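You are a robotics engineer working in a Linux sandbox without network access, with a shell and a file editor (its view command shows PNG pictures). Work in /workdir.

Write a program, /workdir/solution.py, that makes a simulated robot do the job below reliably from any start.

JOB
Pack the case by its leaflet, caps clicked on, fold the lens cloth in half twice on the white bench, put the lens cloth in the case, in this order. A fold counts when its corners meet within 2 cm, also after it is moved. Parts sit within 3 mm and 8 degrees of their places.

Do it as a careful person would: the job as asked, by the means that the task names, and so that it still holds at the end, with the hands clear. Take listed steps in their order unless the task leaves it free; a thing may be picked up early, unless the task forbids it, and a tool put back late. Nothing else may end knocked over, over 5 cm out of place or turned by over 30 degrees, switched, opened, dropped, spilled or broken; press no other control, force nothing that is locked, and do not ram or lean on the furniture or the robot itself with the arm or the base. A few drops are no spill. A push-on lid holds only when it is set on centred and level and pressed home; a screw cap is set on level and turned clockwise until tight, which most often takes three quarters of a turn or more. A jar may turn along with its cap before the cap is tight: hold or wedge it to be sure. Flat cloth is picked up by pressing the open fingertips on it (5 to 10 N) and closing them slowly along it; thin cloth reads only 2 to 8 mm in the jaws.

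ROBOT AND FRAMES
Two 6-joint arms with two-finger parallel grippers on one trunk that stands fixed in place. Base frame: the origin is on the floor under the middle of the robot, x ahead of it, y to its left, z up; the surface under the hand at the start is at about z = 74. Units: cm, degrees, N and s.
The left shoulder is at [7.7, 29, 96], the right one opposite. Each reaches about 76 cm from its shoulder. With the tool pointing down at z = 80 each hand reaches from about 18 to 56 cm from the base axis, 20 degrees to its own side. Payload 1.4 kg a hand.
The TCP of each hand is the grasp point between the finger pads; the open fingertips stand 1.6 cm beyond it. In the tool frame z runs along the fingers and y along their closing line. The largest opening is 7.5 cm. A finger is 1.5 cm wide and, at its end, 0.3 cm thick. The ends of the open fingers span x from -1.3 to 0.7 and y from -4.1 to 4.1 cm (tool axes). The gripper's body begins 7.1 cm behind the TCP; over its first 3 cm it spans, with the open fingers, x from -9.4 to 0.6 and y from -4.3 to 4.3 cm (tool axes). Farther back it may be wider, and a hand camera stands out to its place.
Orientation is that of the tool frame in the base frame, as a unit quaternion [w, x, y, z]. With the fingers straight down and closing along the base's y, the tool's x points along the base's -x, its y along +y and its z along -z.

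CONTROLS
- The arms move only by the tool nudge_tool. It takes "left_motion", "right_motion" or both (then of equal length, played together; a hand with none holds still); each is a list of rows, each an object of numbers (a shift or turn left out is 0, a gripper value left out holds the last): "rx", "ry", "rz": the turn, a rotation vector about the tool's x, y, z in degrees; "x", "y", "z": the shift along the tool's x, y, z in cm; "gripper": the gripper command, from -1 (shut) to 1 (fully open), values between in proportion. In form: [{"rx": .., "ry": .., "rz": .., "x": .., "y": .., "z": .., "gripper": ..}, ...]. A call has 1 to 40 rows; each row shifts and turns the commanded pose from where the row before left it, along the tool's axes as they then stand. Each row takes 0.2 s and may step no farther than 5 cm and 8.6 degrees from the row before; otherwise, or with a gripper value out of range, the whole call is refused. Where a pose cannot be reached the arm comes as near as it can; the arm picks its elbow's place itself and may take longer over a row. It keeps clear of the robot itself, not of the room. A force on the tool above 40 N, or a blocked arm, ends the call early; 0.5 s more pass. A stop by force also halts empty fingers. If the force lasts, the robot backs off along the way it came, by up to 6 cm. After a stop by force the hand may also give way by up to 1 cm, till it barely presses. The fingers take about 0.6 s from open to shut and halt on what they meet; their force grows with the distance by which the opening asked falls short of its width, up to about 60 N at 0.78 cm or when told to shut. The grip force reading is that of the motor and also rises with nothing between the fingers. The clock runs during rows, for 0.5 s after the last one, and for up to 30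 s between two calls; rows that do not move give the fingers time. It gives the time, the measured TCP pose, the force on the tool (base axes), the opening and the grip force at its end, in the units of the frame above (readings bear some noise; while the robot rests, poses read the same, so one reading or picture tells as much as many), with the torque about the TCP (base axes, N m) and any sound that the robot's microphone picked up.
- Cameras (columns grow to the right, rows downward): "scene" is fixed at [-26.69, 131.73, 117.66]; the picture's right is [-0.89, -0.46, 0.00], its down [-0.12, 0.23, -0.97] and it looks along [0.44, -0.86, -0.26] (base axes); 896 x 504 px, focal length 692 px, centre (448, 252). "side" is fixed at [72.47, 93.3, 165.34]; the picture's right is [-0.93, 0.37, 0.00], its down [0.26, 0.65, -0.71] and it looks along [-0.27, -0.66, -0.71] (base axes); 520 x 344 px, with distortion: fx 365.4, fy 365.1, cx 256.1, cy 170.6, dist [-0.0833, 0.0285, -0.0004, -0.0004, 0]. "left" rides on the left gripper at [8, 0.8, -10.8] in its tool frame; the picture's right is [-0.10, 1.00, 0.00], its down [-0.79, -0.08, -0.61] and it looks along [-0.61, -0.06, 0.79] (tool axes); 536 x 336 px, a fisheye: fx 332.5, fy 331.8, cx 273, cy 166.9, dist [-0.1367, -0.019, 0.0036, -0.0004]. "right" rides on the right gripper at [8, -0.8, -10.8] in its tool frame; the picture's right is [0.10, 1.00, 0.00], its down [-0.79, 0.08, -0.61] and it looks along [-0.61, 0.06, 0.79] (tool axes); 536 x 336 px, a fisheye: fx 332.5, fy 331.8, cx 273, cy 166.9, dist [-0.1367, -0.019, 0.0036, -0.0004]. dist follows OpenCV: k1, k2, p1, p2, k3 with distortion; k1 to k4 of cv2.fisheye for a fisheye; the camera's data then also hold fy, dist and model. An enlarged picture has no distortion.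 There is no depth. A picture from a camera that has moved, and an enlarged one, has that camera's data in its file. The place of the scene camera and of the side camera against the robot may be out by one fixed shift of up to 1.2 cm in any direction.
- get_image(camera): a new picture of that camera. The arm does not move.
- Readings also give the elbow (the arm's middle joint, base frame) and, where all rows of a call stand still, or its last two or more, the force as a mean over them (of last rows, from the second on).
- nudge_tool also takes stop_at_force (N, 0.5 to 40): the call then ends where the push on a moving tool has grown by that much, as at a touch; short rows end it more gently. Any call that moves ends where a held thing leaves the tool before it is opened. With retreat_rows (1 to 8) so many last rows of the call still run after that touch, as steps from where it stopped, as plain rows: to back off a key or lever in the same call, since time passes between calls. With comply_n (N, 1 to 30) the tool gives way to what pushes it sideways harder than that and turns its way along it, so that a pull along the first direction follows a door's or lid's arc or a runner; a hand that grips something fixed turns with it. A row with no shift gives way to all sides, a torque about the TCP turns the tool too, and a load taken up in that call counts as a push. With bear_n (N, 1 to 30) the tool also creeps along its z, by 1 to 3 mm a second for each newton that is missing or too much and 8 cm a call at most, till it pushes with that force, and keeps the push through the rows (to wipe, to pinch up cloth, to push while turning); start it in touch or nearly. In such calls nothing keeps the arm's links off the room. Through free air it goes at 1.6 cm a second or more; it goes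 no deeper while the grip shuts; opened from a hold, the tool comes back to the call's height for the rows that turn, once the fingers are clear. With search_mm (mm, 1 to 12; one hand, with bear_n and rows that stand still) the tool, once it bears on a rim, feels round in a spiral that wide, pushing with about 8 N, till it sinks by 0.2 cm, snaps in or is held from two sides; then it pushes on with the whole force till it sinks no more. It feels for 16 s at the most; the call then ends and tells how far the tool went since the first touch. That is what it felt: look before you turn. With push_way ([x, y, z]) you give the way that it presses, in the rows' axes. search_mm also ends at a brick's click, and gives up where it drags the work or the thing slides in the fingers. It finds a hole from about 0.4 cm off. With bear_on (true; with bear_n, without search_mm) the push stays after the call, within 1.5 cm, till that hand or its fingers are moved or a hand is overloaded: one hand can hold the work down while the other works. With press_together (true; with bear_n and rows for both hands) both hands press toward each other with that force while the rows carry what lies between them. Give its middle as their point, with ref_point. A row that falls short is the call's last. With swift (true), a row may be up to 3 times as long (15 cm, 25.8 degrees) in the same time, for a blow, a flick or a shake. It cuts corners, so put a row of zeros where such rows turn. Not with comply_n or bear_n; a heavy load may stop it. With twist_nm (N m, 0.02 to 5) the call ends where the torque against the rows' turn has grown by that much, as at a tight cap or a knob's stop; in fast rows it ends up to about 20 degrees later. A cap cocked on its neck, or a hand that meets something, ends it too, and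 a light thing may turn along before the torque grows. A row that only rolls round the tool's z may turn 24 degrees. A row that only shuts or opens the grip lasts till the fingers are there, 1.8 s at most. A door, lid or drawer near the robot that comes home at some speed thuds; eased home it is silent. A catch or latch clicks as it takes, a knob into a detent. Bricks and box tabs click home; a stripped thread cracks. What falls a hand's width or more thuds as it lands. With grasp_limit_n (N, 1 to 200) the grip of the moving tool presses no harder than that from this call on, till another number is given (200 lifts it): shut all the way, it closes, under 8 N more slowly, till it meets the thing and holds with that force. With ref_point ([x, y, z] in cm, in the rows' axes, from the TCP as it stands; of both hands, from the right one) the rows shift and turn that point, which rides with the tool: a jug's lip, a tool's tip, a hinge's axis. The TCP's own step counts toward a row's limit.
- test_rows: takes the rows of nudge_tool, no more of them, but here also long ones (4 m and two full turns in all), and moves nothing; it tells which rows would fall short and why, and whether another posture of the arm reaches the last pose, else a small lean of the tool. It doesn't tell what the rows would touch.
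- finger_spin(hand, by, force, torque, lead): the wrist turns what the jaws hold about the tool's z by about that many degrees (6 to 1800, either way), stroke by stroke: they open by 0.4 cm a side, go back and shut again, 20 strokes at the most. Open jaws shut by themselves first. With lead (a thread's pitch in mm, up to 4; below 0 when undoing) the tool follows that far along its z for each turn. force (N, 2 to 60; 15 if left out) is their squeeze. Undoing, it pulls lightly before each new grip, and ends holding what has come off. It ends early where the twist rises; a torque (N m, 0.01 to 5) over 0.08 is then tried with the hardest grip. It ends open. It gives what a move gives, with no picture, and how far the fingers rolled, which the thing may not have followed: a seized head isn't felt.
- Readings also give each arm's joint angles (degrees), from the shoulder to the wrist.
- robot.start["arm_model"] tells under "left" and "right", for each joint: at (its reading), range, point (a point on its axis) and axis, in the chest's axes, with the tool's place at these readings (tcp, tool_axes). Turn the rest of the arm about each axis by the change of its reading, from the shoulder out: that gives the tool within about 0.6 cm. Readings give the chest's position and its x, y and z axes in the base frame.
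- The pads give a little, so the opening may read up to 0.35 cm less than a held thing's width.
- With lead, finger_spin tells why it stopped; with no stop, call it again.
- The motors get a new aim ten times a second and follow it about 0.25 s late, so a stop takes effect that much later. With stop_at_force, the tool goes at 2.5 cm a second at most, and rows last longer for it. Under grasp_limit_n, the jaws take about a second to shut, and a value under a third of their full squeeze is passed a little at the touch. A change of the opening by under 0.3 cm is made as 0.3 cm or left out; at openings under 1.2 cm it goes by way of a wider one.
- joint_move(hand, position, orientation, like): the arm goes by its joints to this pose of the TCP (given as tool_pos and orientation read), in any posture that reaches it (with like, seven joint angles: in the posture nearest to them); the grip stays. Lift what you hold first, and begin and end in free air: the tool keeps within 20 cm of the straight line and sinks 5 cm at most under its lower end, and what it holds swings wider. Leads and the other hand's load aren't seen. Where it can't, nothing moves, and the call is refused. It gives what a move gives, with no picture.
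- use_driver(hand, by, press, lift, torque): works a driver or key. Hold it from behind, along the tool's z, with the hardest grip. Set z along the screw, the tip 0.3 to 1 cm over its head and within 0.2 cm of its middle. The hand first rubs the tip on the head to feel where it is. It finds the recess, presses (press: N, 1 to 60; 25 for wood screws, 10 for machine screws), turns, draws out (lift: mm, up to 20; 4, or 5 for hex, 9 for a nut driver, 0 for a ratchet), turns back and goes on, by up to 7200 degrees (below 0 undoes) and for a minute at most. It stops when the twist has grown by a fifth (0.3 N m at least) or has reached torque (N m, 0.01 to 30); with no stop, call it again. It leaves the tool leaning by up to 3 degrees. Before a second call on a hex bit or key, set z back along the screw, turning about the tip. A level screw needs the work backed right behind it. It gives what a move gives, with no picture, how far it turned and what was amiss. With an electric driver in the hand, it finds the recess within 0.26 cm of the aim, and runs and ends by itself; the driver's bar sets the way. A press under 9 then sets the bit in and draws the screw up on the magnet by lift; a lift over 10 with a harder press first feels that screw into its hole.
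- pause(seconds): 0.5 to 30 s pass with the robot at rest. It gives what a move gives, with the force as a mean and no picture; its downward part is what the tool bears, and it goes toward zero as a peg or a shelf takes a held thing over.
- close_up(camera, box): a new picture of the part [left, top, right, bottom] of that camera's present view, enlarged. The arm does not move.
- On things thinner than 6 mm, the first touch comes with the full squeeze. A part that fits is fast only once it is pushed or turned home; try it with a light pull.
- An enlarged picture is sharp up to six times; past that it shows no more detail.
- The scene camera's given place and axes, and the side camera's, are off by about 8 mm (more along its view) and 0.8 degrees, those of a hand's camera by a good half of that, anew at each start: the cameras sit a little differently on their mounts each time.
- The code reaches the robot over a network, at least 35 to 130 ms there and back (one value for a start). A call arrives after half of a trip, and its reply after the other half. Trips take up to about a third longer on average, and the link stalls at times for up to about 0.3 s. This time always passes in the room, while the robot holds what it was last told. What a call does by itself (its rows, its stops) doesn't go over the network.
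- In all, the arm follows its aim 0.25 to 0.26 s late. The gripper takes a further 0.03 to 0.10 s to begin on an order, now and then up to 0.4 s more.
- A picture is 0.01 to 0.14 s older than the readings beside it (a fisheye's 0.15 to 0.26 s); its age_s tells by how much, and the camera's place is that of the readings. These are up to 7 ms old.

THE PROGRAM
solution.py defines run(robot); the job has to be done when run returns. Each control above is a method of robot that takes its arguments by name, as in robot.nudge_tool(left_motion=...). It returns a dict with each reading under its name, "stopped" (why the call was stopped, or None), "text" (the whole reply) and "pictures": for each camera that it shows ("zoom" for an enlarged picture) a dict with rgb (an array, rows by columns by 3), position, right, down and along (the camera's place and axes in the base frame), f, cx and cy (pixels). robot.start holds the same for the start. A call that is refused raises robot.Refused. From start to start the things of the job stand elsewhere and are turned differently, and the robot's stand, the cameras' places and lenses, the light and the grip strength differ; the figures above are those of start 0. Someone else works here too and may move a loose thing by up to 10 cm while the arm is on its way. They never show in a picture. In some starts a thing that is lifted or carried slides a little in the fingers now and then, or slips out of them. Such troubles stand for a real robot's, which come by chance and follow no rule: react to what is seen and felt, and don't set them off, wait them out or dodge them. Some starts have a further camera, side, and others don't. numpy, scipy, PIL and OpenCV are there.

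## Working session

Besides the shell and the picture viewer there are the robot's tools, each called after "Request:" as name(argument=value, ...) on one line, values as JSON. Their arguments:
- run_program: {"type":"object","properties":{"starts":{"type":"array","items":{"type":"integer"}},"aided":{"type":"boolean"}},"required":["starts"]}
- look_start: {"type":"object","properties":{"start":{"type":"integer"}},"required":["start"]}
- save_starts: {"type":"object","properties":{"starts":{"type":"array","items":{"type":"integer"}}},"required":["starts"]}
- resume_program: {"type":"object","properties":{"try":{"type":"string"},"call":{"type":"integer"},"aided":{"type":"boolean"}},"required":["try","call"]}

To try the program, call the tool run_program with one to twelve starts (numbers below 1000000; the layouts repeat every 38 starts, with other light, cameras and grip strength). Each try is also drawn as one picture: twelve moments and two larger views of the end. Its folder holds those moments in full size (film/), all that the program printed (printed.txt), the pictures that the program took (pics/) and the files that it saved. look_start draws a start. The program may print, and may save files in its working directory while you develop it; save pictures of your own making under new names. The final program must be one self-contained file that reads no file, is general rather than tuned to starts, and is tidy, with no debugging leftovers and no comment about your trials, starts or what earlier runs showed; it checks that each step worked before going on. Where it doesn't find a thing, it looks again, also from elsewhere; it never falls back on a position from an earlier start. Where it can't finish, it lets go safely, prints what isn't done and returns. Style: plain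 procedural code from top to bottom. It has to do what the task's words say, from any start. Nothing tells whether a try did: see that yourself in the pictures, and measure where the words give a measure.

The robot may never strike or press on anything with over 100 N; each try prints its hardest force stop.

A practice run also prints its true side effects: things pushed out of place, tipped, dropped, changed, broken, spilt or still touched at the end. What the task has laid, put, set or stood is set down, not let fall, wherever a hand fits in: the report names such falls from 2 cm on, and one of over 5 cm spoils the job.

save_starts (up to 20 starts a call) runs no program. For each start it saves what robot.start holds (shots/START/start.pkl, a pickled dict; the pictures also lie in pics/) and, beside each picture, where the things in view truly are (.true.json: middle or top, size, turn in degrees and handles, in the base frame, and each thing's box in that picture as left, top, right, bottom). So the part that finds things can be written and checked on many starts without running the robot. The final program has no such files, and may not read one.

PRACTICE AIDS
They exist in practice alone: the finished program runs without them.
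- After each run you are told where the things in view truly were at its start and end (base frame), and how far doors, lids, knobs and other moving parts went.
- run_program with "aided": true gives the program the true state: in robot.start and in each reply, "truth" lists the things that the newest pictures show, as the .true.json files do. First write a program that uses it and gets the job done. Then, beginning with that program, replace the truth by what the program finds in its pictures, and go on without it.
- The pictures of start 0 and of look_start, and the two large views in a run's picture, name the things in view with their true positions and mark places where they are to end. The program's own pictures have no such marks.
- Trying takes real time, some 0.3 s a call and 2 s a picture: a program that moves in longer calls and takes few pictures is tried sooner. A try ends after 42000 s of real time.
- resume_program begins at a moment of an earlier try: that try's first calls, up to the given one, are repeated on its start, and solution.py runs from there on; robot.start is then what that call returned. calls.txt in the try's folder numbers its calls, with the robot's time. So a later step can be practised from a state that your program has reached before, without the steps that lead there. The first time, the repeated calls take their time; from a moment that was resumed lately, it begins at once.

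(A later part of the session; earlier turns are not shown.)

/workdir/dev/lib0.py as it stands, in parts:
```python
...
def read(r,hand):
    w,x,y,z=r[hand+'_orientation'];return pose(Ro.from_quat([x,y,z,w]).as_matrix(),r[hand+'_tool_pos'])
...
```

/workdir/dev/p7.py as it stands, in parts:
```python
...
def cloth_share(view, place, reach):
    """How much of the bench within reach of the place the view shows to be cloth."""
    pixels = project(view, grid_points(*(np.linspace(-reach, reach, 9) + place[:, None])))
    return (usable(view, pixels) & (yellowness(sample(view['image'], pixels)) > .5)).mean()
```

```bash
cd /workdir/dev; wc -l p*.py z*.py b.sh mock.py stg.py; cat b.sh; cat z1.py; cat z4.py
```

```text
   207 p1.py
   253 p2.py
   271 p3.py
   313 p4.py
    87 p5.py
   352 p6.py
   117 p7.py
   114 p7_v4.py
   128 p7_v5.py
   114 p7_v6.py
   505 p8.py
   180 p8_old.py
   366 p8_sfold.py
   313 p8_v2.py
   318 p8_v3.py
   352 p8_v4.py
   407 p8_v5.py
   441 p8_v6.py
   438 p8_v7.py
   465 p8_v8.py
   512 p8_v9.py
    66 p9.py
    52 z1.py
     8 z2.py
    10 z3.py
    15 z4.py
    12 z5.py
    13 zv.py
     2 b.sh
    80 mock.py
    21 stg.py
  6532 total
#!/bin/bash
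cd /workdir/dev; ./mk.sh p1.py p2.py p3.py p4.py p5.py p6.py p7.py p8.py p9.py dbg.py cx.py rx.py y0.py y4.py z1.py "$@"



FR={};H=['left'];MOCK=os.getcwd().startswith('/tmp/mock');CC=[None]
_call3=call
def call(tool_name,**a):
    r=_call3(tool_name,**a)
    for t in r.get('truth',[]):
        if t['name']=='lens cloth' and 'own_corners' in t: CC[0]=(len(CALLS),np.array(t['own_corners']));CALLS[-1]['corners']=CC[0][1]
    return r
def tc(): return CC[0][1] if CC[0] and CC[0][0]==len(CALLS) else true_cloth() if 'truth' in W['robot'].start and not MOCK else None
def st(tag,pic=False):
    r=tc()
    if r is None: return
    u=FR.get('u',np.array([1.,0]))
    if FR.get('follow'): u=direction(bearing(fingertips(W['active'])[:2]-r[:,:2].mean(0))+135)
    M=np.c_[u,[-u[1],u[0]]];o=r[2,:2] if FR.get('follow') or 'o' not in FR else FR['o'];c=(r[:,:2]-o)@M;d=norm(r[:,None]-r[None])
    tp=[np.r_[(fingertips(h)[:2]-o)@M,fingertips(h)[2]-74].round(1) for h in (['left'] if not FR.get('follow') else [W['active']])]
    log(f'{tag:7s} u',c[:,0].round(1),'v',c[:,1].round(1),'z',(r[:,2]-74).round(1),'max',d.max().round(1),'w',opening('left'),opening('right'),*tp,len(CALLS))
    if pic: scenepic(tag,r.mean(0)+[-4,-6,2],half=(85,50))
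    return r
def gaps(r): return '%.1f/%.1f'%(norm(r[:,None]-r[None]).max(),norm((r[:,None]-r[None])[...,:2]).max())
_note1=note
def note(tag):
    if type(tag)==tuple:
        if tag[0]=='stage':
            log('STAGE',tag[1],'call',len(CALLS),W['reply']['time_s'],round(time.time()-T0),tag[2]);dump()
            if tag[1]=='PACKED' and 'truth' in W['robot'].start and not MOCK: verdict()
            c=tc()
            if tag[1]=='STRIP' and c is not None: c=c[:,:2];FR.update(u=unit(c[0]+c[3]-c[1]-c[2]),o=c[2]);st('strip')
            if tag[1]=='PACKET': FR['follow']=1
        elif tag[0]=='scoop':
            _,t,ends,way=tag;way=np.r_[way,0];r=tc();c=np.zeros((4,3)) if r is None else np.c_[(r[:,:2]-FR['o'])@np.c_[FR['u'],[-FR['u'][1],FR['u'][0]]],r[:,2]-74]
            log('  ',t,*['| %.1f %.1f %.1f'%((fingertips(h)-(ends[h]@TIP)[:3,3])@way+opening(h)/2,np.degrees(tool_now(h)[2,1]*np.sign(tool_now(h)[:3,1]@way)),opening(h)) for h in SIDE if h in ends],c[:,int(abs(way[1])>.7)].round(1),c[1:3,2].round(1))
        elif tag[0] in('fold','drag','aim','cost') or tag[0]=='pair' and tag[1]>6: log(*tag)
        else: _note1(tag)
    elif tag.endswith('2') or tag in('nipped','left','dragged'):
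        r=st(tag,tag in FR.get('pics',('rel2','end2')))
        if tag in('rel2','end2','left') and r is not None: print(tag,gaps(r),end=' ')
    elif tag=='rel':
        c=tc()
        if c is None: return
        U=unit((c[1]+c[2]-c[0]-c[3])[:2]);u,v=c[:,:2]@U,c[:,:2]@direction(bearing(U)-90)
        print('fold 1 gap %.1f %.1f shear %.1f %.1f'%(v[0]-v[3],v[1]-v[2],u[0]-u[3],u[1]-u[2]),end=' ')
T0=time.time()
if MOCK:
    def pack_case(_p=pack_case):
        if os.environ.get('PACK'): return _p()
        for n in ORDER: W['scene'][n]=goal_of(n)
    def see_cloth(hand,piece):
        if min(piece[2:])>18: piece=(*piece[:2],28.2,28.2)
        return spots((*piece[:2],piece[2]+.5,piece[3]+.5),np.array([-1,-1,1,1]),np.array([-1,1,1,-1])),[]

def pack_case(): pass
def verdict(): pass
def stow(*a): pass
_run4=run
def run(robot):
    OPT.update(VAR.get(START,{}));ROLL['left']=OPT.get('roll',ROLL['left'])
    if START in VAR: print(VAR[START])
    try: _run4(robot)
    except Exception: log(traceback.format_exc());print('CRASH',traceback.format_exc()[-200:])
    dump()
VAR={}
def tipstate(tag,way,stays):
    r=tc();c=np.zeros((4,3)) if r is None else np.c_[(r[:,:2]-FR['o'])@np.c_[FR['u'],[-FR['u'][1],FR['u'][0]]],r[:,2]-74]
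    log('  ',tag,*['| %.2f %.1f %.1f'%(fingertips(h)@way+opening(h)/2-stays[h],np.degrees(tool_now(h)[2,1]*np.sign(tool_now(h)[:3,1]@way)),opening(h)) for h in SIDE],c[:,0].round(1),c[1:3,2].round(1))
```

```bash
cd /workdir/dev; cat p8.py
```

```text
# ---------------------------------------------------------------- handling the cloth

TIP = shift(.7, 0, 1.6)     # the corner of the fingertips that meets the bench
INSET = 1.2                 # how far from the cloth's side the fingertips pinch
LEANS = np.array([(turn, pitch, roll) for turn in range(-36, 37, 12) for pitch in range(-15, 46, 10)
                  for roll in range(-45, 61, 15)], float)
UPRIGHT = LEANS[(LEANS[:, 2] == 0) & (LEANS[:, 1] > 0)]
# First fold: how far past the middle each hand pinches, and its roll in laying down.
PAST, ROLL = {'left': .4, 'right': -.1}, {'left': 15, 'right': 45}
GIRTH = np.array([8, 8, 8, 8, 6, 5, 4.5, 4.5, 4.5, 4.5])    # radii of an arm, from the shoulder to the hand
OPT = dict(tilt=4.5, lead=1.3, out=.9, hook=3.3, side=1.0, endz=.8, inl=2.0, dip=2.7, nip=1.4, tuck=1.4, reopen=1)
STRICT = (10, 30, 12)       # leeway of the lean in laying down
NO_WAY = 50                 # the cost of what cannot be done
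# Ways of the fingertips: distance to the side on which the cloth comes to lie, and height.
HOVER = np.array([(0, 0), (0, 7)])
LAY = np.array([(20, 14.5), (19, 12.2), (14, 10.3), (9, 7), (5, 3.5), (0, 1.2)])
GAPE = 4.7                  # opening of the fingers before they scoop
PULL = 13.0                 # how far the strip is drawn in as its near end is lifted


def leaning(points, yaw, leans):
    """Tool poses with the fingertips at the points, for each lean (turn, pitch and roll) from the yaw."""
    turn, pitch, roll = np.reshape(leans, (-1, 3)).T
    R = Rotation.from_euler('ZXY', np.c_[yaw + turn, roll, 180 - pitch], degrees=True).as_matrix()
    poses = np.tile(np.eye(4), np.shape(points)[:-1] + (len(R), 1, 1))
    poses[..., :3, :3], poses[..., :3, 3] = R, np.asarray(points)[..., None, :] - R @ TIP[:3, 3]
    return poses


def way_points(places, line, way):
    """The points of a way that ends at each of the places, coming from the left of the line."""
    xy = np.reshape(places, (-1, 1, 2)) + way[:, :1] * direction(line + 90)
    return np.dstack([xy, np.broadcast_to(BENCH + way[:, 1], xy.shape[:2])])


def lean_costs(hand, points, yaw, leans, liked=(0, 15, 0), fence=(0, np.inf), leeway=(25, 50, 45)):
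    """What each lean costs at each point; much if out of reach, in the way of things, or beyond the fence.

    The fence keeps the hands apart. It is given by its bearing and its distance from the fingertips.
    """
    hull = hand_points(5)[::2] - TIP[:3, 3]
    cloud = hull[hull[:, 2] < -3] @ leaning(np.zeros(3), yaw, leans)[:, :3, :3].transpose(0, 2, 1)
    room = joint_room(hand, leaning(points, yaw, leans))
    free = (room > -8) & ((cloud[..., :2] @ direction(fence[0])).max(1) < fence[1])
    index = np.nonzero(free)
    cloud = points[index[:-1]][:, None] + cloud[index[-1]]
    free[index] = (on_map(W['floor'], cloud) < cloud[..., 2] - 1).all(1)
    return (3 * np.exp(-np.maximum(room, -8) / 3) + NO_WAY * (room < 0) + 9 * NO_WAY * ~free
            + (((leans - liked) / leeway) ** 2).sum(1))


def line_ends(middles, line, span):
    """Place, yaw and fence of each hand on a line: far apart both face along it, close together they face each other."""
    left, right = (middles + s * span / 2 * direction(line) for s in (1, -1))
    if span > 20:
        return {'right': (right, line, (line, 7.5)), 'left': (left, line, (line + 180, span - 9))}
    return {'right': (right, line, (line, 3.5)), 'left': (left, line + 180, (line + 180, 3.5))}


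def skeleton(hand, poses):
    """Middles of balls, with the radii in GIRTH, that fill the arm at each of the poses."""
    q = np.radians(joints_for(hand, poses))
    out = np.c_[direction(-SIDE[hand] * np.degrees(q[:, 0])), np.zeros(len(q))]
    angles = np.c_[q[:, 1], q[:, 1] + q[:, 2] - np.pi / 2, q[:, 1] + q[:, 2]][:, [0, 0, 0, 1, 2, 2, 2, 2], None]
    links = np.array([8.8, 8.8, 8.8, 6, 6.1, 6.1, 6.1, 6.1])[:, None] * (np.sin(angles) * out[:, None] + np.cos(angles) * [0, 0, 1])
    arm = [6, 30 * SIDE[hand], 96] + 2 * out[:, None] + np.cumsum(links, 1)
    return np.hstack([arm, placed_points(poses, np.array([(-4.4, 0, -16.6), (-4.4, 0, -11)]))])


def lean_pair(point, line, span, liked, leeway=(25, 50, 45)):
    """The cost and the poses of the best leans for both hands around a point, with the arms clear of each other."""
    costs, poses, balls = [], [], []
    for hand, (place, yaw, fence) in line_ends(point[:2], line, span).items():
        cost = lean_costs(hand, np.r_[place, point[2]][None], yaw, LEANS, liked[hand], fence, leeway)[0]
        good = cost.argsort()[:60]
        costs.append(cost[good])
        poses.append(leaning(np.r_[place, point[2]], yaw, LEANS[good]))
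        balls.append(skeleton(hand, poses[-1]))
    gaps = (norm(balls[0][:, None, :, None] - balls[1][:, None]) - GIRTH[:, None] - GIRTH).min((2, 3))
    cost = costs[0][:, None] + costs[1] + np.exp(np.minimum(4 - gaps, 6))
    i, j = np.unravel_index(cost.argmin(), cost.shape)
    note(('gap', gaps[i, j]))
    return cost[i, j], {'right': poses[0][i], 'left': poses[1][j]}


def both_cost(middles, line, span, way):
    """For each middle the cost of having both hands upright on the line, at the heights of the way."""
    return sum(lean_costs(hand, way_points(places, line, way), yaw, UPRIGHT, fence=fence).mean(1).min(-1)
               for hand, (places, yaw, fence) in line_ends(middles, line, span).items())


def lay_cost(end, line, span):
    """The cost of drawing the hanging cloth down till the fingertips are around the end."""
    liked = {hand: (0, 20, ROLL[hand]) for hand in SIDE}
    first, middle, last = way_points(end, line, LAY[[0, 3, -1]])[0]
    return np.mean([lean_pair(first, line, span, liked)[0], lean_pair(middle, line, span, liked)[0],
                    lean_pair(last, line, span, liked, STRICT)[0]])


def flip_costs(middles, line, width, length):
    """For each middle of a strip, the cost of laying its near end on its far end."""
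    ahead, span = direction(line - 90), width - 3.1
    starts = middles - (length / 2 - 3) * ahead
    room = (middles - PULL * ahead)[:, 0] - abs(ahead[1]) * width / 2 - W['front']
    return (both_cost(starts - ahead, line, span, HOVER) + both_cost(starts - 4 * ahead, line, span, np.array([(0, 13)]))
            + both_cost(starts + (length - 1 - PULL) * ahead, line, span, HOVER) + room / 15 + NO_WAY * (room < 2))


def free_places(line, width, length, step=2.0):
    """Middles at which such a rectangle lies on the bench, clear of all things."""
    middles = grid_points(np.arange(W['front'] + 6, 62, step), np.arange(-40, 40, step))[:, :2]
    ground = spots((middles[:, None], line, width, length), *grid_points(*[np.linspace(-1, 1, 15)] * 2).T[:2])
    return middles[((on_map(W['floor'], ground) == BENCH) & (ground[..., 0] > W['front'])).all(1)]


def cheapest(options, what):
    """The rest of the option whose first entry, its cost, is the lowest."""
    best = min(options, key=lambda option: option[0], default=[np.inf])
    note(('cost', what, round(best[0], 1)))
    if best[0] > NO_WAY / 3:
        raise Trouble('there is no way to ' + what)
    return best[1:]


def fingertips(hand):
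    return (tool_now(hand) @ TIP)[:3, 3]


def set_all_fingers(hands, widths):
    return send({hand: [joints_for(hand, W['command'][hand])] * len(widths) for hand in hands}, widths)


def bear_down(hand, force):
    for _ in range(3):
        height = fingertips(hand)[2]
        press(hand, TIP, force)
        if height - fingertips(hand)[2] < .6:
            break


def land(hand, down, width, force):
    """Presses the open fingertips on the cloth at the pose."""
    glide(hand, shift(z=.8) @ down, 1.5, width)
    settle(hand, shift(z=.8) @ down, within=(.15, .15, .4, .7, .7, 3))
    glide(hand, shift(z=-.2) @ down, .4)
    bear_down(hand, force)


def pinch(hands, width, force, sweep=(0, 0)):
    """Closes the fingers along the cloth on which they press; gives the hands that have not got it.

    With a sweep the hands move that way meanwhile, so that the finger on that side stays where it is.
    """
    W['squeeze'].update(dict.fromkeys(hands, 200))
    widths = np.r_[np.arange(width, 1.25, -.35), 0, 0]
    steps = np.outer((width - np.maximum(widths, .6)) / 2 + OPT['lead'], sweep)
    if not send({hand: [joints_for(hand, shift(*step) @ W['command'][hand]) for step in steps] for hand in hands}, widths):
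        for hand in hands:
            press(hand, TIP, force)
        set_all_fingers(hands, [0, 0])
    for hand in hands:
        press(hand, TIP, 0)
    return [hand for hand in hands if opening(hand) < .08]


def scoop(downs, inward):
    """Gathers all layers at an edge of the cloth: one finger sweeps in over the bench while the other stays on the cloth."""
    for hand, down in downs.items():
        tip = (down @ TIP)[:3, 3]
        land(hand, pose(rot(OPT['tilt'] * np.r_[inward[1], -inward[0], 0]), tip) @ shift(*-tip) @ down, GAPE, 6)
    note('landed2')
    return pinch(downs, GAPE, 6, inward)


def glide_all(ends):
    follow(paths_to({hand: tool_now(hand) for hand in ends}, ends, 1))


def lift(hands, height):
    glide_all({hand: shift(z=height) @ tool_now(hand) for hand in hands})


def unpinch(hands, width):
    """Opens the fingers and lifts them off."""
    widths = np.minimum(np.arange(1.3, width + 1, .6), width)
    follow({hand: [tool_now(hand)] * len(widths) for hand in hands}, widths)
    lift(hands, 6)


def slide(piece, goal, goal_line):
    """Draws the flat cloth over the bench under both fingertips, till its middle lies at the goal."""
    middle, line, width, length = piece
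    steps = np.linspace(0, 1, 3 + int(max(norm(goal - middle), abs(goal_line - line) / 3) / 1.5))
    frames = np.array([pose(rot([0, 0, line - 90 + k * (goal_line - line)]), [*(middle + k * (goal - middle)), BENCH])
                       for k in steps])
    options = []
    for x, y, _ in grid_points(np.array([-1, 0, 1]) * (length / 2 - 5), np.array([-1, 0, 1]) * (width / 2 - 5.5)):
        way = apply(frames[-1], [x, y, 0]) - apply(frames[0], [x, y, 0])
        lead = unit(way) @ (apply(frames[0], [x, y, 0]) - frames[0][:3, 3])
        for hand in SIDE:
            for yaw in range(-180, 180, 30):
                for pitch in (5, 20, 35):
                    poses = frames @ tool([x, y, 0], yaw, pitch) @ inv(TIP)
                    room, cloud = joint_room(hand, poses).min(), placed_points(poses, hand_points(6)[::2])
                    if room > 2 and (on_map(W['floor'], cloud) < cloud[..., 2] + 1).all():
                        options.append((-norm(way) - lead + pitch / 10 + 20 / room, hand, poses))
    hand, poses = cheapest(options, 'slide the cloth into reach')
    use(hand)
    travel(hand, shift(z=2) @ poses[0], 6)
    settle(hand, shift(z=.6) @ poses[0], within=(.5, .5, .4, .6, .6, 5))
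    follow({hand: [poses[0]] * 8 + list(poses)}, bear_n=3)
    lag = (poses[-1] @ TIP)[:2, 3] - fingertips(hand)[:2]       # the soft wrist stays behind by about as much each time
    follow({hand: path_to(tool_now(hand), shift(*lag) @ poses[-1], least=8)}, bear_n=3)
    glide(hand, shift(z=4) @ tool_now(hand), 1.5)


def bring_near(piece):
    """Slides the flat cloth to where both hands reach the ends of its midline; tells whether that was needed."""
    middle, line, width, length = piece
    now, options = both_cost(middle, line, width - 2 * INSET, HOVER)[0], []
    for goal_line in range(70, 111, 10):
        middles = free_places(goal_line, width - 1, length - 1, 1.5)
        cost = both_cost(middles, goal_line, width - 2 * INSET, HOVER) + norm(middles - middle) / 40
        options += [(c + abs(goal_line - line) / 100, m, goal_line) for c, m in zip(cost, middles)]
    goal, goal_line = cheapest(options + [(now - .8, middle, line)], 'reach the cloth with both hands')
    if goal is not middle:
        slide(piece, goal, goal_line)
    return goal is not middle


# ---------------------------------------------------------------- folding

def pose_to_see(hand, down, places):
    """The pose nearest to a hover over down at which the hand's camera shows most of the ground around the places."""
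    view, wrist = W['open view'][hand], shift(-4.4, 0, -24)
    around = np.vstack([grid_points([x - 1.6, x + 1.6], [y - 1.6, y + 1.6]) for x, y in places])
    options = []
    for tilt, height, _ in grid_points(np.arange(0, 36, 5), np.arange(7, 20)):
        T = shift(z=height) @ down @ wrist @ twist([0, 0, 0, 0, tilt, 0]) @ inv(wrist)
        cloud = apply(T, hand_points(4))
        if (T @ TIP)[2, 3] > BENCH + 5.5 and (cloud[:, 2] > on_map(W['floor'], cloud) + 1.5).all():
            hidden = ~usable(view, project(view, apply(view['tool'] @ inv(T), around)))
            options.append((hidden.sum() + tilt / 25 + height / 15 + np.maximum(1 - joint_room(hand, T), 0), T))
    return cheapest(options, 'look at the cloth')[0]


def upright_lean(hand, place, yaw, fence):
    return UPRIGHT[lean_costs(hand, way_points(place, 0, HOVER), yaw, UPRIGHT, fence=fence)[0].sum(0).argmin()]


def view_from_above(hand, down, places):
    """Takes a picture of the places and then hovers over the pose."""
    travel(hand, pose_to_see(hand, down, places), 4)
    view = look(hand)
    glide(hand, shift(z=4) @ down)
    return view


def aim_between(hand, down, piece):
    """Moves the pose for a pinch at the hand's side of the flat cloth till it is midway between the two corners."""
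    line, place, out = piece[1], (down @ TIP)[:2, 3], direction(piece[1]) * SIDE[hand]
    corners, ahead = spots(piece, [1, -1], SIDE[hand]), direction(line - 90)
    view = view_from_above(hand, down, corners)
    seen = [see_corner(view, corner, bearing(corner - piece[0])) for corner in corners]
    edge = see_edge(view, place + INSET * out - 2.5 * ahead, 5 * ahead, -out)
    moved = [ahead @ (found - corner) for found, corner in zip(seen, corners) if found is not None]
    note(('aim', hand, *seen, edge))
    if edge is None and not moved:
        raise Trouble('the cloth is not where it was')
    return shift(*((np.mean(moved) if moved else 0) + PAST[hand]) * ahead - (edge or 0) * out) @ down


def move_line(point, line, span, liked, leeway=(25, 50, 45), width=None):
    """Brings the fingertips of both hands together onto a line around a point; with a width they open on the way."""
    left, right = fingertips('left'), fingertips('right')
    start, start_line, ways = (left + right) / 2, bearing(left - right), {hand: [tool_now(hand)] for hand in SIDE}
    for k in np.linspace(0, 1, 2 + int(max(norm(point - start) / 6, abs(line - start_line) / 15)))[1:]:
        cost, poses = lean_pair(start + k * (point - start), start_line + k * (line - start_line), span, liked, leeway)
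        note(('pair', cost))
        for hand, way in paths_to({hand: way[-1] for hand, way in ways.items()}, poses, .4 if width else 1.5, 4).items():
            ways[hand] += way
    widths = width and np.minimum(opening('left') + .7 * np.arange(2, len(ways['left']) + 1), width)
    if not follow({hand: way[1:] for hand, way in ways.items()}, widths) or min(map(opening, SIDE)) < .06:
        raise Trouble('the cloth slipped from the fingers')


def plan_strip(piece):
    """Where the fingertips end the first fold, and on what line, so that both hands reach the strip for the second."""
    middle, line, width, length = piece
    options = []
    for goal_line in range(-20, 31, 10):
        middles = free_places(goal_line, width + 3, length / 2 + 3)
        again = flip_costs(middles, goal_line + 90, length / 2, width) + norm(middles - middle) / 100
        for i in again.argsort()[:12]:
            end = middles[i] - (length / 4 - 2.3) * direction(goal_line + 90)
            options.append((again[i] + lay_cost(end, goal_line, width - 2 * INSET) + abs(goal_line) / 100, end, goal_line))
    return cheapest(options, 'lay down the folded cloth')


def fold_first(piece):
    """Lifts the cloth by both ends of its midline, so that the halves hang together, and draws it down as a strip."""
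    middle, line, width, length = piece
    goal, goal_line = plan_strip(piece)
    leans, downs = {}, {}
    park('left')
    for hand, (place, yaw, fence) in line_ends(middle, line, width - 2 * INSET).items():
        leans[hand] = upright_lean(hand, place, yaw, fence)
        downs[hand] = aim_between(hand, leaning(np.r_[place, BENCH], yaw, leans[hand])[0], piece)
    note(('fold', goal, goal_line, *leans.values()))
    empty = list(downs)
    for gape in (4.2, 4.6, 5.2):
        for hand in empty:
            land(hand, downs[hand], gape, 8)
        empty = pinch(empty, gape, 8)
        if not empty:
            break
        note(('aim', 'again', empty))
        lift(empty, 3)
    else:
        raise Trouble('the hands did not get the cloth')
    note('pinched')
    left, right = fingertips('left'), fingertips('right')
    span, rolled = norm(left - right) - .3, {hand: (0, leans[hand][1], ROLL[hand]) for hand in SIDE}
    lift(SIDE, 3.5)
    move_line((left + right) / 2 + [0, 0, 15.5], bearing(left - right), span, leans)
    for k, point in enumerate(way_points(goal, goal_line, LAY)[0]):
        move_line(point, goal_line, span, *((leans,) if k < 1 else (rolled,) if k < 4 else (rolled, STRICT)))
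    unpinch(SIDE, 3.5)
    note('rel')
    park('right')
    W['active'] = 'left'
    return goal + (length / 4 - 2.3) * direction(goal_line + 90), goal_line + 90, length / 2, width


def scoop_end(piece):
    """Scoops up both layers of the strip's near end. Gives the leans, and how far from the side the left hand holds."""
    _, line, width, _ = piece
    axes, inl = direction(line + np.array([-90, 0])), OPT['inl']
    ends = line_ends(spots(piece, -1, 0) + [GAPE / 2 - OPT['out'], (1.1 - inl) / 2] @ axes, line, width - 1.1 - inl)
    leans, corners, empty = {hand: upright_lean(hand, *end) for hand, end in ends.items()}, {}, list(ends)
    park('left')
    for _ in range(4):
        downs = {}
        for hand in empty:
            corner, down = spots(piece, -1, SIDE[hand]), leaning(np.r_[ends[hand][0], BENCH], ends[hand][1], leans[hand])[0]
            seen = see_corner(view_from_above(hand, down, [corner]), corner, line + 90 - 45 * SIDE[hand])
            note(('aim', hand, corner, seen))
            corners[hand] = corner if seen is None else seen
            downs[hand] = shift(*corners[hand] - corner) @ down
        empty = scoop(downs, axes[0])
        note('shut2')
        if not empty:
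            inset, holds = (corners['left'] - fingertips('left')[:2]) @ axes[1], {hand: tool_now(hand) for hand in SIDE}
            glide_all({hand: shift(*.9 * axes[0], 4) @ T for hand, T in holds.items()})
            left_behind = cloth_share(look('left'), corners['left'] + [1.2, -1.5] @ axes, .8)
            note(('aim', 'behind', round(left_behind, 2)))
            note('lifted2')
            empty = [hand for hand in SIDE if opening(hand) < .08 or hand == 'left' and left_behind > .4]
            if not empty:
                return leans, inset
            glide_all({hand: shift(*-axes[0] * (hand in empty), .5) @ T for hand, T in holds.items()})
        unpinch(empty, 3)
    raise Trouble('the hands do not get both layers of the cloth')


def tuck(corner, line):
    """Pinches the four layers at the packet's open corner from the side, so that their tips come to lie together."""
    axes = direction(line + np.array([-90, 0]))
    place = corner - [OPT['tuck'], GAPE / 2 - OPT['out']] @ axes
    costs = lean_costs('left', way_points(place, 0, HOVER), line - 90, UPRIGHT, (0, 8, 0), leeway=(5, 50, 45))
    down = leaning(np.r_[place, BENCH], line - 90, UPRIGHT[costs[0].sum(0).argmin()])[0]
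    seen = see_corner(view_from_above('left', shift(*-2.5 * axes[0]) @ down, [corner]), corner, line - 45, 3, .5)
    note(('aim', 'tuck', corner, seen, heading(down)))
    scoop({'left': down if seen is None else shift(*seen - corner) @ down}, -axes[1])
    note('tucked2')
    unpinch(['left'], 4)
    note('end2')


def fold_second(piece):
    """Lays the strip's near end on its far end and strokes it flat."""
    middle, line, width, length = piece
    axes = direction(line + np.array([-90, 0]))
    cheapest([flip_costs(middle[None], line, width, length)], 'fold the strip')
    leans, inset = scoop_end(piece)
    start, across = (fingertips('left') + fingertips('right'))[:2] / 2, (fingertips('left') - fingertips('right'))[:2]
    span, turn = norm(across) - .2, 0
    for along, z in (-6.9, 13), (-3.9, 10.5):
        move_line(np.r_[start + along * axes[0], BENCH + z], bearing(across), span, leans)
    note('way2')
    far = spots(piece, 1, 1) + [-PULL, 1.3] @ axes
    for along, aside, z in (-5, 1.5, 5), (-2.5, 1.5, 2.7), (0, .5, 1.8), (0, 0, OPT['endz']):
        end = far + [along - OPT['hook'], aside - inset - OPT['side']] @ axes - span / 2 * direction(line + turn)
        move_line(np.r_[end, BENCH + z], line + turn, span, leans, STRICT)
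        seen = see_corner(look('left'), far, line - 45) if aside else None
        note(('aim', 'far', far, seen, round(inset, 1)))
        far = far if seen is None else seen
        other = see_corner(look('right'), far - width * axes[1], line - 135, height=1.2) if aside and not along else None
        turn = turn if other is None else np.clip(bearing(far - other) - line, -6, 6)
    note('laid2')
    for along, z in (4.4, .6), (4.4, -.4), (4.4, 2.5), (0, 2.5), (OPT['dip'] - 1.85, .9), (OPT['dip'] - 1.85, -.2):
        move_line(np.r_[end + along * axes[0], BENCH + z], line + turn, span, leans, STRICT, 3.4)
        if along == 4.4 and z != .6: note('stroked2')
    bear_down('left', 6)
    note('borne2')
    widths = np.linspace(3.4, 3.4 - OPT['nip'], 5)
    set_fingers('left', widths[1:])
    note('nipped2')
    set_fingers('left', widths[-2::-1] if OPT['reopen'] else widths[-1:])
    press('left', TIP, 0)
    note('opened2')
    move_line(np.r_[end + (OPT['dip'] - 1.85) * axes[0], BENCH + 7], line + turn, span, leans)
    note('rel2')
    park('right')
    W['active'] = 'left'
    tuck(far, line)
    return far - [length / 4, width / 2] @ axes, line, width, length / 2


# ---------------------------------------------------------------- bringing the folded cloth into the case

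NIP = 2.5       # how far from the closed corner the fingertips pinch
TRAIL = 10.0    # how far behind the fingertips lies the point about which the dragged cloth turns
LANE = -21.0    # the x, in the case's frame, along which it passes the case


def drag_way(place, course, reach):
    """Points of the fingertips and courses that draw the cloth along the front of the case and slantwise into the bay.

    The cloth's middle is reach behind the fingertips.
    """
    case = W['scene']['case']
    slant = direction(45)
    pivot = apply(inv(case), np.r_[place - TRAIL * direction(course), BENCH])[:2]
    stations = [(LANE, min(pivot[1] - 8, CASE_HALF[1] + 12)), BAY_MIDDLE + LANE * slant / slant[0],
                BAY_MIDDLE - (TRAIL - reach) * slant]
    stations = stations[2 if pivot[1] - pivot[0] < BAY_MIDDLE[1] + 4 else 1 if pivot[1] < CASE_HALF[1] + 14 else 0:]
    pivots, courses = [pivot], [course - bearing(case[:, 0])]
    for station in stations:
        turn = (bearing(station - pivots[-1]) - courses[-1] + 180) % 360 - 180
        swing, run = 1 + int(abs(turn) / 9), 1 + int(norm(station - pivots[-1]) / 2)
        pivots += [pivots[-1]] * swing + list(np.linspace(pivots[-1], station, run + 1)[1:])
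        courses += list(courses[-1] + turn * np.minimum(np.arange(1, swing + run + 1) / swing, 1))
    xy = np.array(pivots) + TRAIL * direction(np.array(courses))
    outside = (abs(xy) - CASE_HALF).max(1)
    heights = np.interp(outside, [4, 8], [CASE_RIM + 1.5, 1.6])
    return apply(case, np.c_[xy, heights]), np.array(courses) + bearing(case[:, 0])


def plan_drag(points, courses):
    """The hand, its pose for the pinch and its poses along as much of the way as is best done with one hold."""
    holds = []
    for hand in SIDE:
        for flip in (0, 180):
            along = np.array([lean_costs(hand, p[None], c + flip, LEANS, (0, 20, 0))[0] for p, c in zip(points, courses)])
            take = np.array([lean_costs(hand, way_points(p[:2], 0, HOVER), c + flip, UPRIGHT, (0, 20, 0))[0].mean(0)
                             for p, c in zip(points, courses)]) + (UPRIGHT[:, 0] / 12) ** 2 + 9 * (points[:, 2:] > BENCH + 2)
            holds.append((hand, flip, along, take))
    rest = np.zeros(len(points))
    for i in range(len(points) - 2, -1, -1):
        options = [(2 + take[i].min() + np.maximum.accumulate(along[i:].min(1))[1:] + rest[i + 1:], hand, flip, along, take)
                   for hand, flip, along, take in holds]
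        cost, hand, flip, along, take = min(options, key=lambda option: option[0].min())
        rest[i] = cost.min()
    cheapest([(rest[0] - 4,)], 'bring the cloth to the case')
    poses = [leaning(p, c + flip, LEANS[k])[0] for p, c, k in zip(points[:cost.argmin() + 2], courses, along.argmin(1))]
    return hand, leaning(np.r_[points[0, :2], BENCH], courses[0] + flip, UPRIGHT[take[0].argmin()])[0], poses


def stow(piece, course):
    """Draws the folded cloth by its closed corner, which points along the course, into the bay."""
    for _ in range(4):
        middle, line, width, length = piece
        reach = np.hypot(width, length) / 2 - NIP
        place = middle + reach * direction(course)
        points, courses = drag_way(place, course, reach)
        hand, down, poses = plan_drag(points, courses)
        note(('drag', hand, place, course, heading(down), len(poses), len(points)))
        use(hand)
        travel(hand, shift(z=7) @ down, 6)
        corner = place + NIP * direction(course)
        seen = see_corner(look(hand), corner, course, 4, .7)
        down = down if seen is None else shift(*seen - corner) @ down
        land(hand, down, 6, 5)
        if pinch([hand], 6, 5):
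            raise Trouble('the hand did not get the cloth')
        note('nipped')
        way = sum((path_to(A, B, 1.5, 5) for A, B in zip([tool_now(hand)] + poses[1:], poses[1:])), [])
        for i in range(0, len(way), 12):
            if not follow({hand: way[i:i + 12]}) or opening(hand) < .08:
                raise Trouble('the cloth slipped from the fingers')
            note('dragged')
        glide(hand, shift(z=BENCH + 1.2 - fingertips(hand)[2]) @ tool_now(hand), .6)
        course = courses[len(poses) - 1]
        piece = fingertips(hand)[:2] - reach * direction(course), course + 45, width, length
        unpinch([hand], 4.5)
        note('left')
        piece = rectangle(see_cloth(hand, piece)[0], course + 45)
        course = piece[1] - 45
        note(('aim', 'bay', apply(inv(W['scene']['case']), [*piece[0], BENCH])[:2] - BAY_MIDDLE, piece[1:]))
        if len(poses) == len(points):
            return
    raise Trouble('the cloth does not get into the bay')
```

```bash
cd /workdir/dev; cat p7.py p9.py
```

```text
# ---------------------------------------------------------------- seeing the cloth

CELL = .25
MAP_X, MAP_Y = np.arange(10, 95, CELL), np.arange(-55, 75, CELL)


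def top_view(views, z=BENCH + .15):
    """The bench seen from above, put together from the views, and where any of them shows it."""
    places = grid_points(MAP_X, MAP_Y, z)
    total, sight = np.zeros((len(places), 3)), np.zeros(len(places))
    for view in views:
        pixels, eye = project(view, places), view['camera'][:3, 3] - places
        weight = usable(view, pixels) * (30 * eye[:, 2] / norm(eye) ** 2) ** 6
        total += sample(view['image'], pixels) * weight[:, None]
        sight += weight
    return (total / (sight[:, None] + 1e-12)).reshape(len(MAP_X), len(MAP_Y), 3), sight.reshape(len(MAP_X), -1) > .003


def yellowness(colours):
    """1 for the cloth and 0 for the bench, in light and in shade."""
    red, green, blue = np.moveaxis(colours, -1, 0)
    return np.clip((1 - blue / (green + 1e-3)) / .55, 0, 1) * (green > .7 * red) * (red > .95 * green) * (red > .25)


def find_front(views):
    """The x at which the bench begins."""
    image, seen = top_view(views, BENCH)
    pale = (image.min(2) > .55) & (image.min(2) > .8 * image.max(2)) | (yellowness(image) > .5)
    span = abs(MAP_Y - W['scene']['case'][1, 3] - 10) < 40
    off = ((seen & ~pale)[:, span].sum(1) >= .7 * seen[:, span].sum(1))
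    nearest = min(T[0, 3] for T in W['scene'].values())
    return MAP_X[off & (MAP_X < nearest)].max(initial=17) + 1


def cloth_outline(views):
    """Points around the largest yellow patch, and those of them beyond which nothing is seen."""
    image, seen = top_view(views)
    yellow = (seen & (yellowness(image) > .5)).astype(np.uint8)
    contours = cv2.findContours(cv2.morphologyEx(yellow, cv2.MORPH_OPEN, np.ones((3, 3))), cv2.RETR_EXTERNAL,
                                cv2.CHAIN_APPROX_NONE)[0]
    contour = max(contours, key=cv2.contourArea, default=None)
    if contour is None or cv2.contourArea(contour) * CELL ** 2 < 35:
        return np.zeros((0, 2)), np.zeros((0, 2))
    columns, rows = contour[:, 0].T
    outline = np.c_[MAP_X[rows], MAP_Y[columns]]
    return outline, outline[cv2.erode(seen.astype(np.uint8), np.ones((5, 5)))[rows, columns] == 0]


def rectangle(outline, line=90):
    """The smallest rectangle around the points: middle, the axis nearest to the line, width along it, and length."""
    (x, y), sizes, angle = cv2.minAreaRect(outline.astype(np.float32))
    k = round((line - angle) / 90)
    return np.array([x, y]), angle + 90 * k, sizes[k % 2] - .5, sizes[1 - k % 2] - .5


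def spots(piece, ahead, across):
    """Points of a rectangle, by shares of its half length and half width."""
    middle, line, width, length = piece
    return (middle + np.multiply.outer(ahead, direction(line - 90)) * length / 2
            + np.multiply.outer(across, direction(line)) * width / 2)


def see_cloth(hand, piece):
    """Looks at the cloth, which is thought to be this rectangle, till all of its outline is seen."""
    views, need = [], np.ones(8)
    targets = spots(piece, [-1, -1, -1, 0, 1, 1, 1, 0], [-1, 0, 1, 1, 1, 0, -1, -1])
    for attempt in range(8):
        hand, T, worth = best_view([hand] if attempt < 4 else SIDE, np.c_[targets, np.full(len(need), BENCH)], need)
        use(hand)
        travel(hand, T, FULL_OPEN)
        views.append(look(hand))
        outline, unsure = cloth_outline(views)
        if len(unsure) < .01 * len(outline):
            return outline, views
        need = need * (1 - .8 * worth)
        if len(unsure):
            unsure = unsure[::1 + len(unsure) // 8]
            targets = np.vstack([targets, unsure + 3 * unit(unsure - outline.mean(0))])
            need = np.r_[need / 3, np.ones(len(unsure))]
    raise Trouble('the cloth is not in plain sight')


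def see_edge(view, start, along, inward):
    """How far inward of the stretch from start to start + along the view shows an edge of the cloth, or None."""
    across = np.arange(-3, 3.01, .05)
    places = start + np.linspace(0, 1, 15)[:, None, None] * along + across[:, None] * inward
    pixels = project(view, np.dstack([places, np.full(places.shape[:2], BENCH + .15)]))
    yellow, seen = yellowness(sample(view['image'], pixels)), usable(view, pixels)
    steps = np.where(seen[:, 12:] & seen[:, :-12], yellow[:, 12:] - yellow[:, :-12], 0)
    found = [np.average(across[6:-6], weights=np.maximum(s - .7 * s.max(), 0)) for s in steps if s.max() > .5]
    return np.median(found) if len(found) > 3 else None


def see_corner(view, place, course, leg=1.5, height=.15):
    """The corner of the cloth that lies near the place and points along the course, or None if it is hidden.

    It is the corner of the right angle that just holds the cloth's tip, over legs of the given length.
    """
    steps = np.arange(-3 - leg, 4, .05)
    places = place + steps[:, None, None] * direction(course - 45) + steps[:, None] * direction(course + 45)
    pixels = project(view, np.dstack([places, np.full(places.shape[:2], BENCH + height)]))
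    seen = usable(view, pixels)
    yellow = ((yellowness(sample(view['image'], pixels)) > .5) & seen).astype(np.uint8)
    cells = np.argwhere(cv2.morphologyEx(yellow, cv2.MORPH_OPEN, np.ones((5, 5))))
    if not len(cells):
        return None
    i, j = cells[cells.sum(1) > cells.sum(1).max() - leg / .05].max(0)
    plain = 10 < min(i, j) and max(i, j) < len(steps) - 6 and seen[norm(places - places[i, j]) < .7].all()
    return places[i, j] if plain else None


def cloth_share(view, place, reach):
    """How much of the bench within reach of the place the view shows to be cloth."""
    pixels = project(view, grid_points(*(np.linspace(-reach, reach, 9) + place[:, None])))
    return (usable(view, pixels) & (yellowness(sample(view['image'], pixels)) > .5)).mean()




# ---------------------------------------------------------------- the job

def let_cloth_go():
    """Lowers what the hands hold of the cloth, lets go and gets the right hand out of the way."""
    holding = [hand for hand in SIDE if opening(hand) < 1.2]
    if holding:
        follow(paths_to({hand: tool_now(hand) for hand in holding},
                        {hand: shift(z=on_map(W['floor'], fingertips(hand)) + 1.5 - fingertips(hand)[2]) @ tool_now(hand)
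                         for hand in holding}, 1))
        unpinch(holding, 4)
    back_off()
    park('right')
    W['active'] = 'left'


def fold_cloth():
    """Folds the cloth twice, looking at its outline before and after each step. Gives the packet's rectangle."""
    piece = rectangle(W['cloth']) if len(W['cloth']) else (apply(W['scene']['case'], [-8, 35, 0])[:2], 90, 40, 40)
    piece, slides = rectangle(see_cloth('left', piece)[0]), 0
    side = (piece[2] + piece[3]) / 2
    for _ in range(10):
        try:
            if min(piece[2:]) > .75 * side:
                slides += 1
                if slides > 4 or not bring_near(piece):
                    note(('stage', 'FLAT', piece))
                    piece = fold_first(piece)
            elif piece[3] > .75 * side:
                note(('stage', 'STRIP', piece))
                piece = fold_second(piece)
            elif piece[2] < .75 * side:
                note(('stage', 'PACKET', piece))
                return piece
        except Trouble:
            note(('trouble',))
            let_cloth_go()
        piece = rectangle(see_cloth('left', piece)[0], piece[1])
    raise Trouble('the cloth does not get folded')


def run(robot):
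    W.update({'robot': robot, 'reply': robot.start, 'heard': '', 'active': None, 'command': {}, 'open view': {},
              'scene': {}, 'lost': {}, 'missed': [], 'clicked': set(), 'whites': {hand: [] for hand in SIDE}})
    for key, value in (('offset', np.zeros(6)), ('drift', np.zeros(3)), ('mount', np.eye(4)), ('sag', np.zeros(6)),
                       ('squeeze', 200)):
        W[key] = dict.fromkeys(SIDE, value)
    to_do = ['packing the case', 'folding the cloth', 'putting the cloth in the case']
    try:
        views = survey()
        W['front'], W['cloth'] = find_front(views), cloth_outline(views)[0]
        pack_case()
        to_do.pop(0)
        note(('stage', 'PACKED', None))
        W['floor'] = floor_map(1.5)
        packet = fold_cloth()
        to_do.pop(0)
        stow(packet, packet[1] + 135)
        to_do.pop(0)
        park(W['active'])
    except Trouble as trouble:
        note(('trouble',))
        print('Not done: %s, as %s.' % (', '.join(to_do) or 'parking the hand', trouble))
        with contextlib.suppress(Trouble):
            let_cloth_go() if 'floor' in W else back_off()
```

```bash
cd /workdir/dev; python3 - <<'E'
s=open('z1.py').read()
s=s.replace("if MOCK:\n    def pack_case","if MOCK:\n    def cloth_share(*a): return 0\n    def pack_case",1)
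open('z1.py','w').write(s)
E
./b.sh z4.py; timeout 550 python3 mock.py 23 | tail -5; tail -22 /tmp/mock/log.txt | cut -c1-200
```

```text
MOCK 23 done 85 calls 227 s sim 51 s real
cost reach the cloth with both hands -0.6
STAGE FLAT call 34 45.8000000000001 31 (array([49.77, 24.66]), 74.74488067626953, 28.19999885559082, 28.199996948242188)
cost lay down the folded cloth 1.9
cost look at the cloth 0.7
aim right [60.42 10.31] [33.59 18.14] None
cost look at the cloth 0.5
aim left [67.87 37.45] [40.9  45.33] None
fold [47.18 11.32] -10 [ 0. 35.  0.] [ 0. 15.  0.]
STAGE STRIP call 61 124.4000000000009 41 (array([48., 16.]), 80.0, 14.099995613098145, 28.200000762939453)
cost fold the strip 1.4
cost look at the cloth 0.7
aim right [32.89 11.51] None
cost look at the cloth 0.7
aim left [35.34 25.39] None
aim behind 0
aim far [50.53 24.03] None 1.4
aim far [50.53 24.03] None 1.4
aim far [50.53 24.03] None 1.4
aim far [50.53 24.03] None 1.4
cost look at the cloth 0.5
aim tuck [50.53 24.03] None [-10.   5.]
STAGE PACKET call 111 222.99999999999673 50 (array([42.37, 18.31]), 80.0, 14.099993705749512, 14.099998474121094)
```

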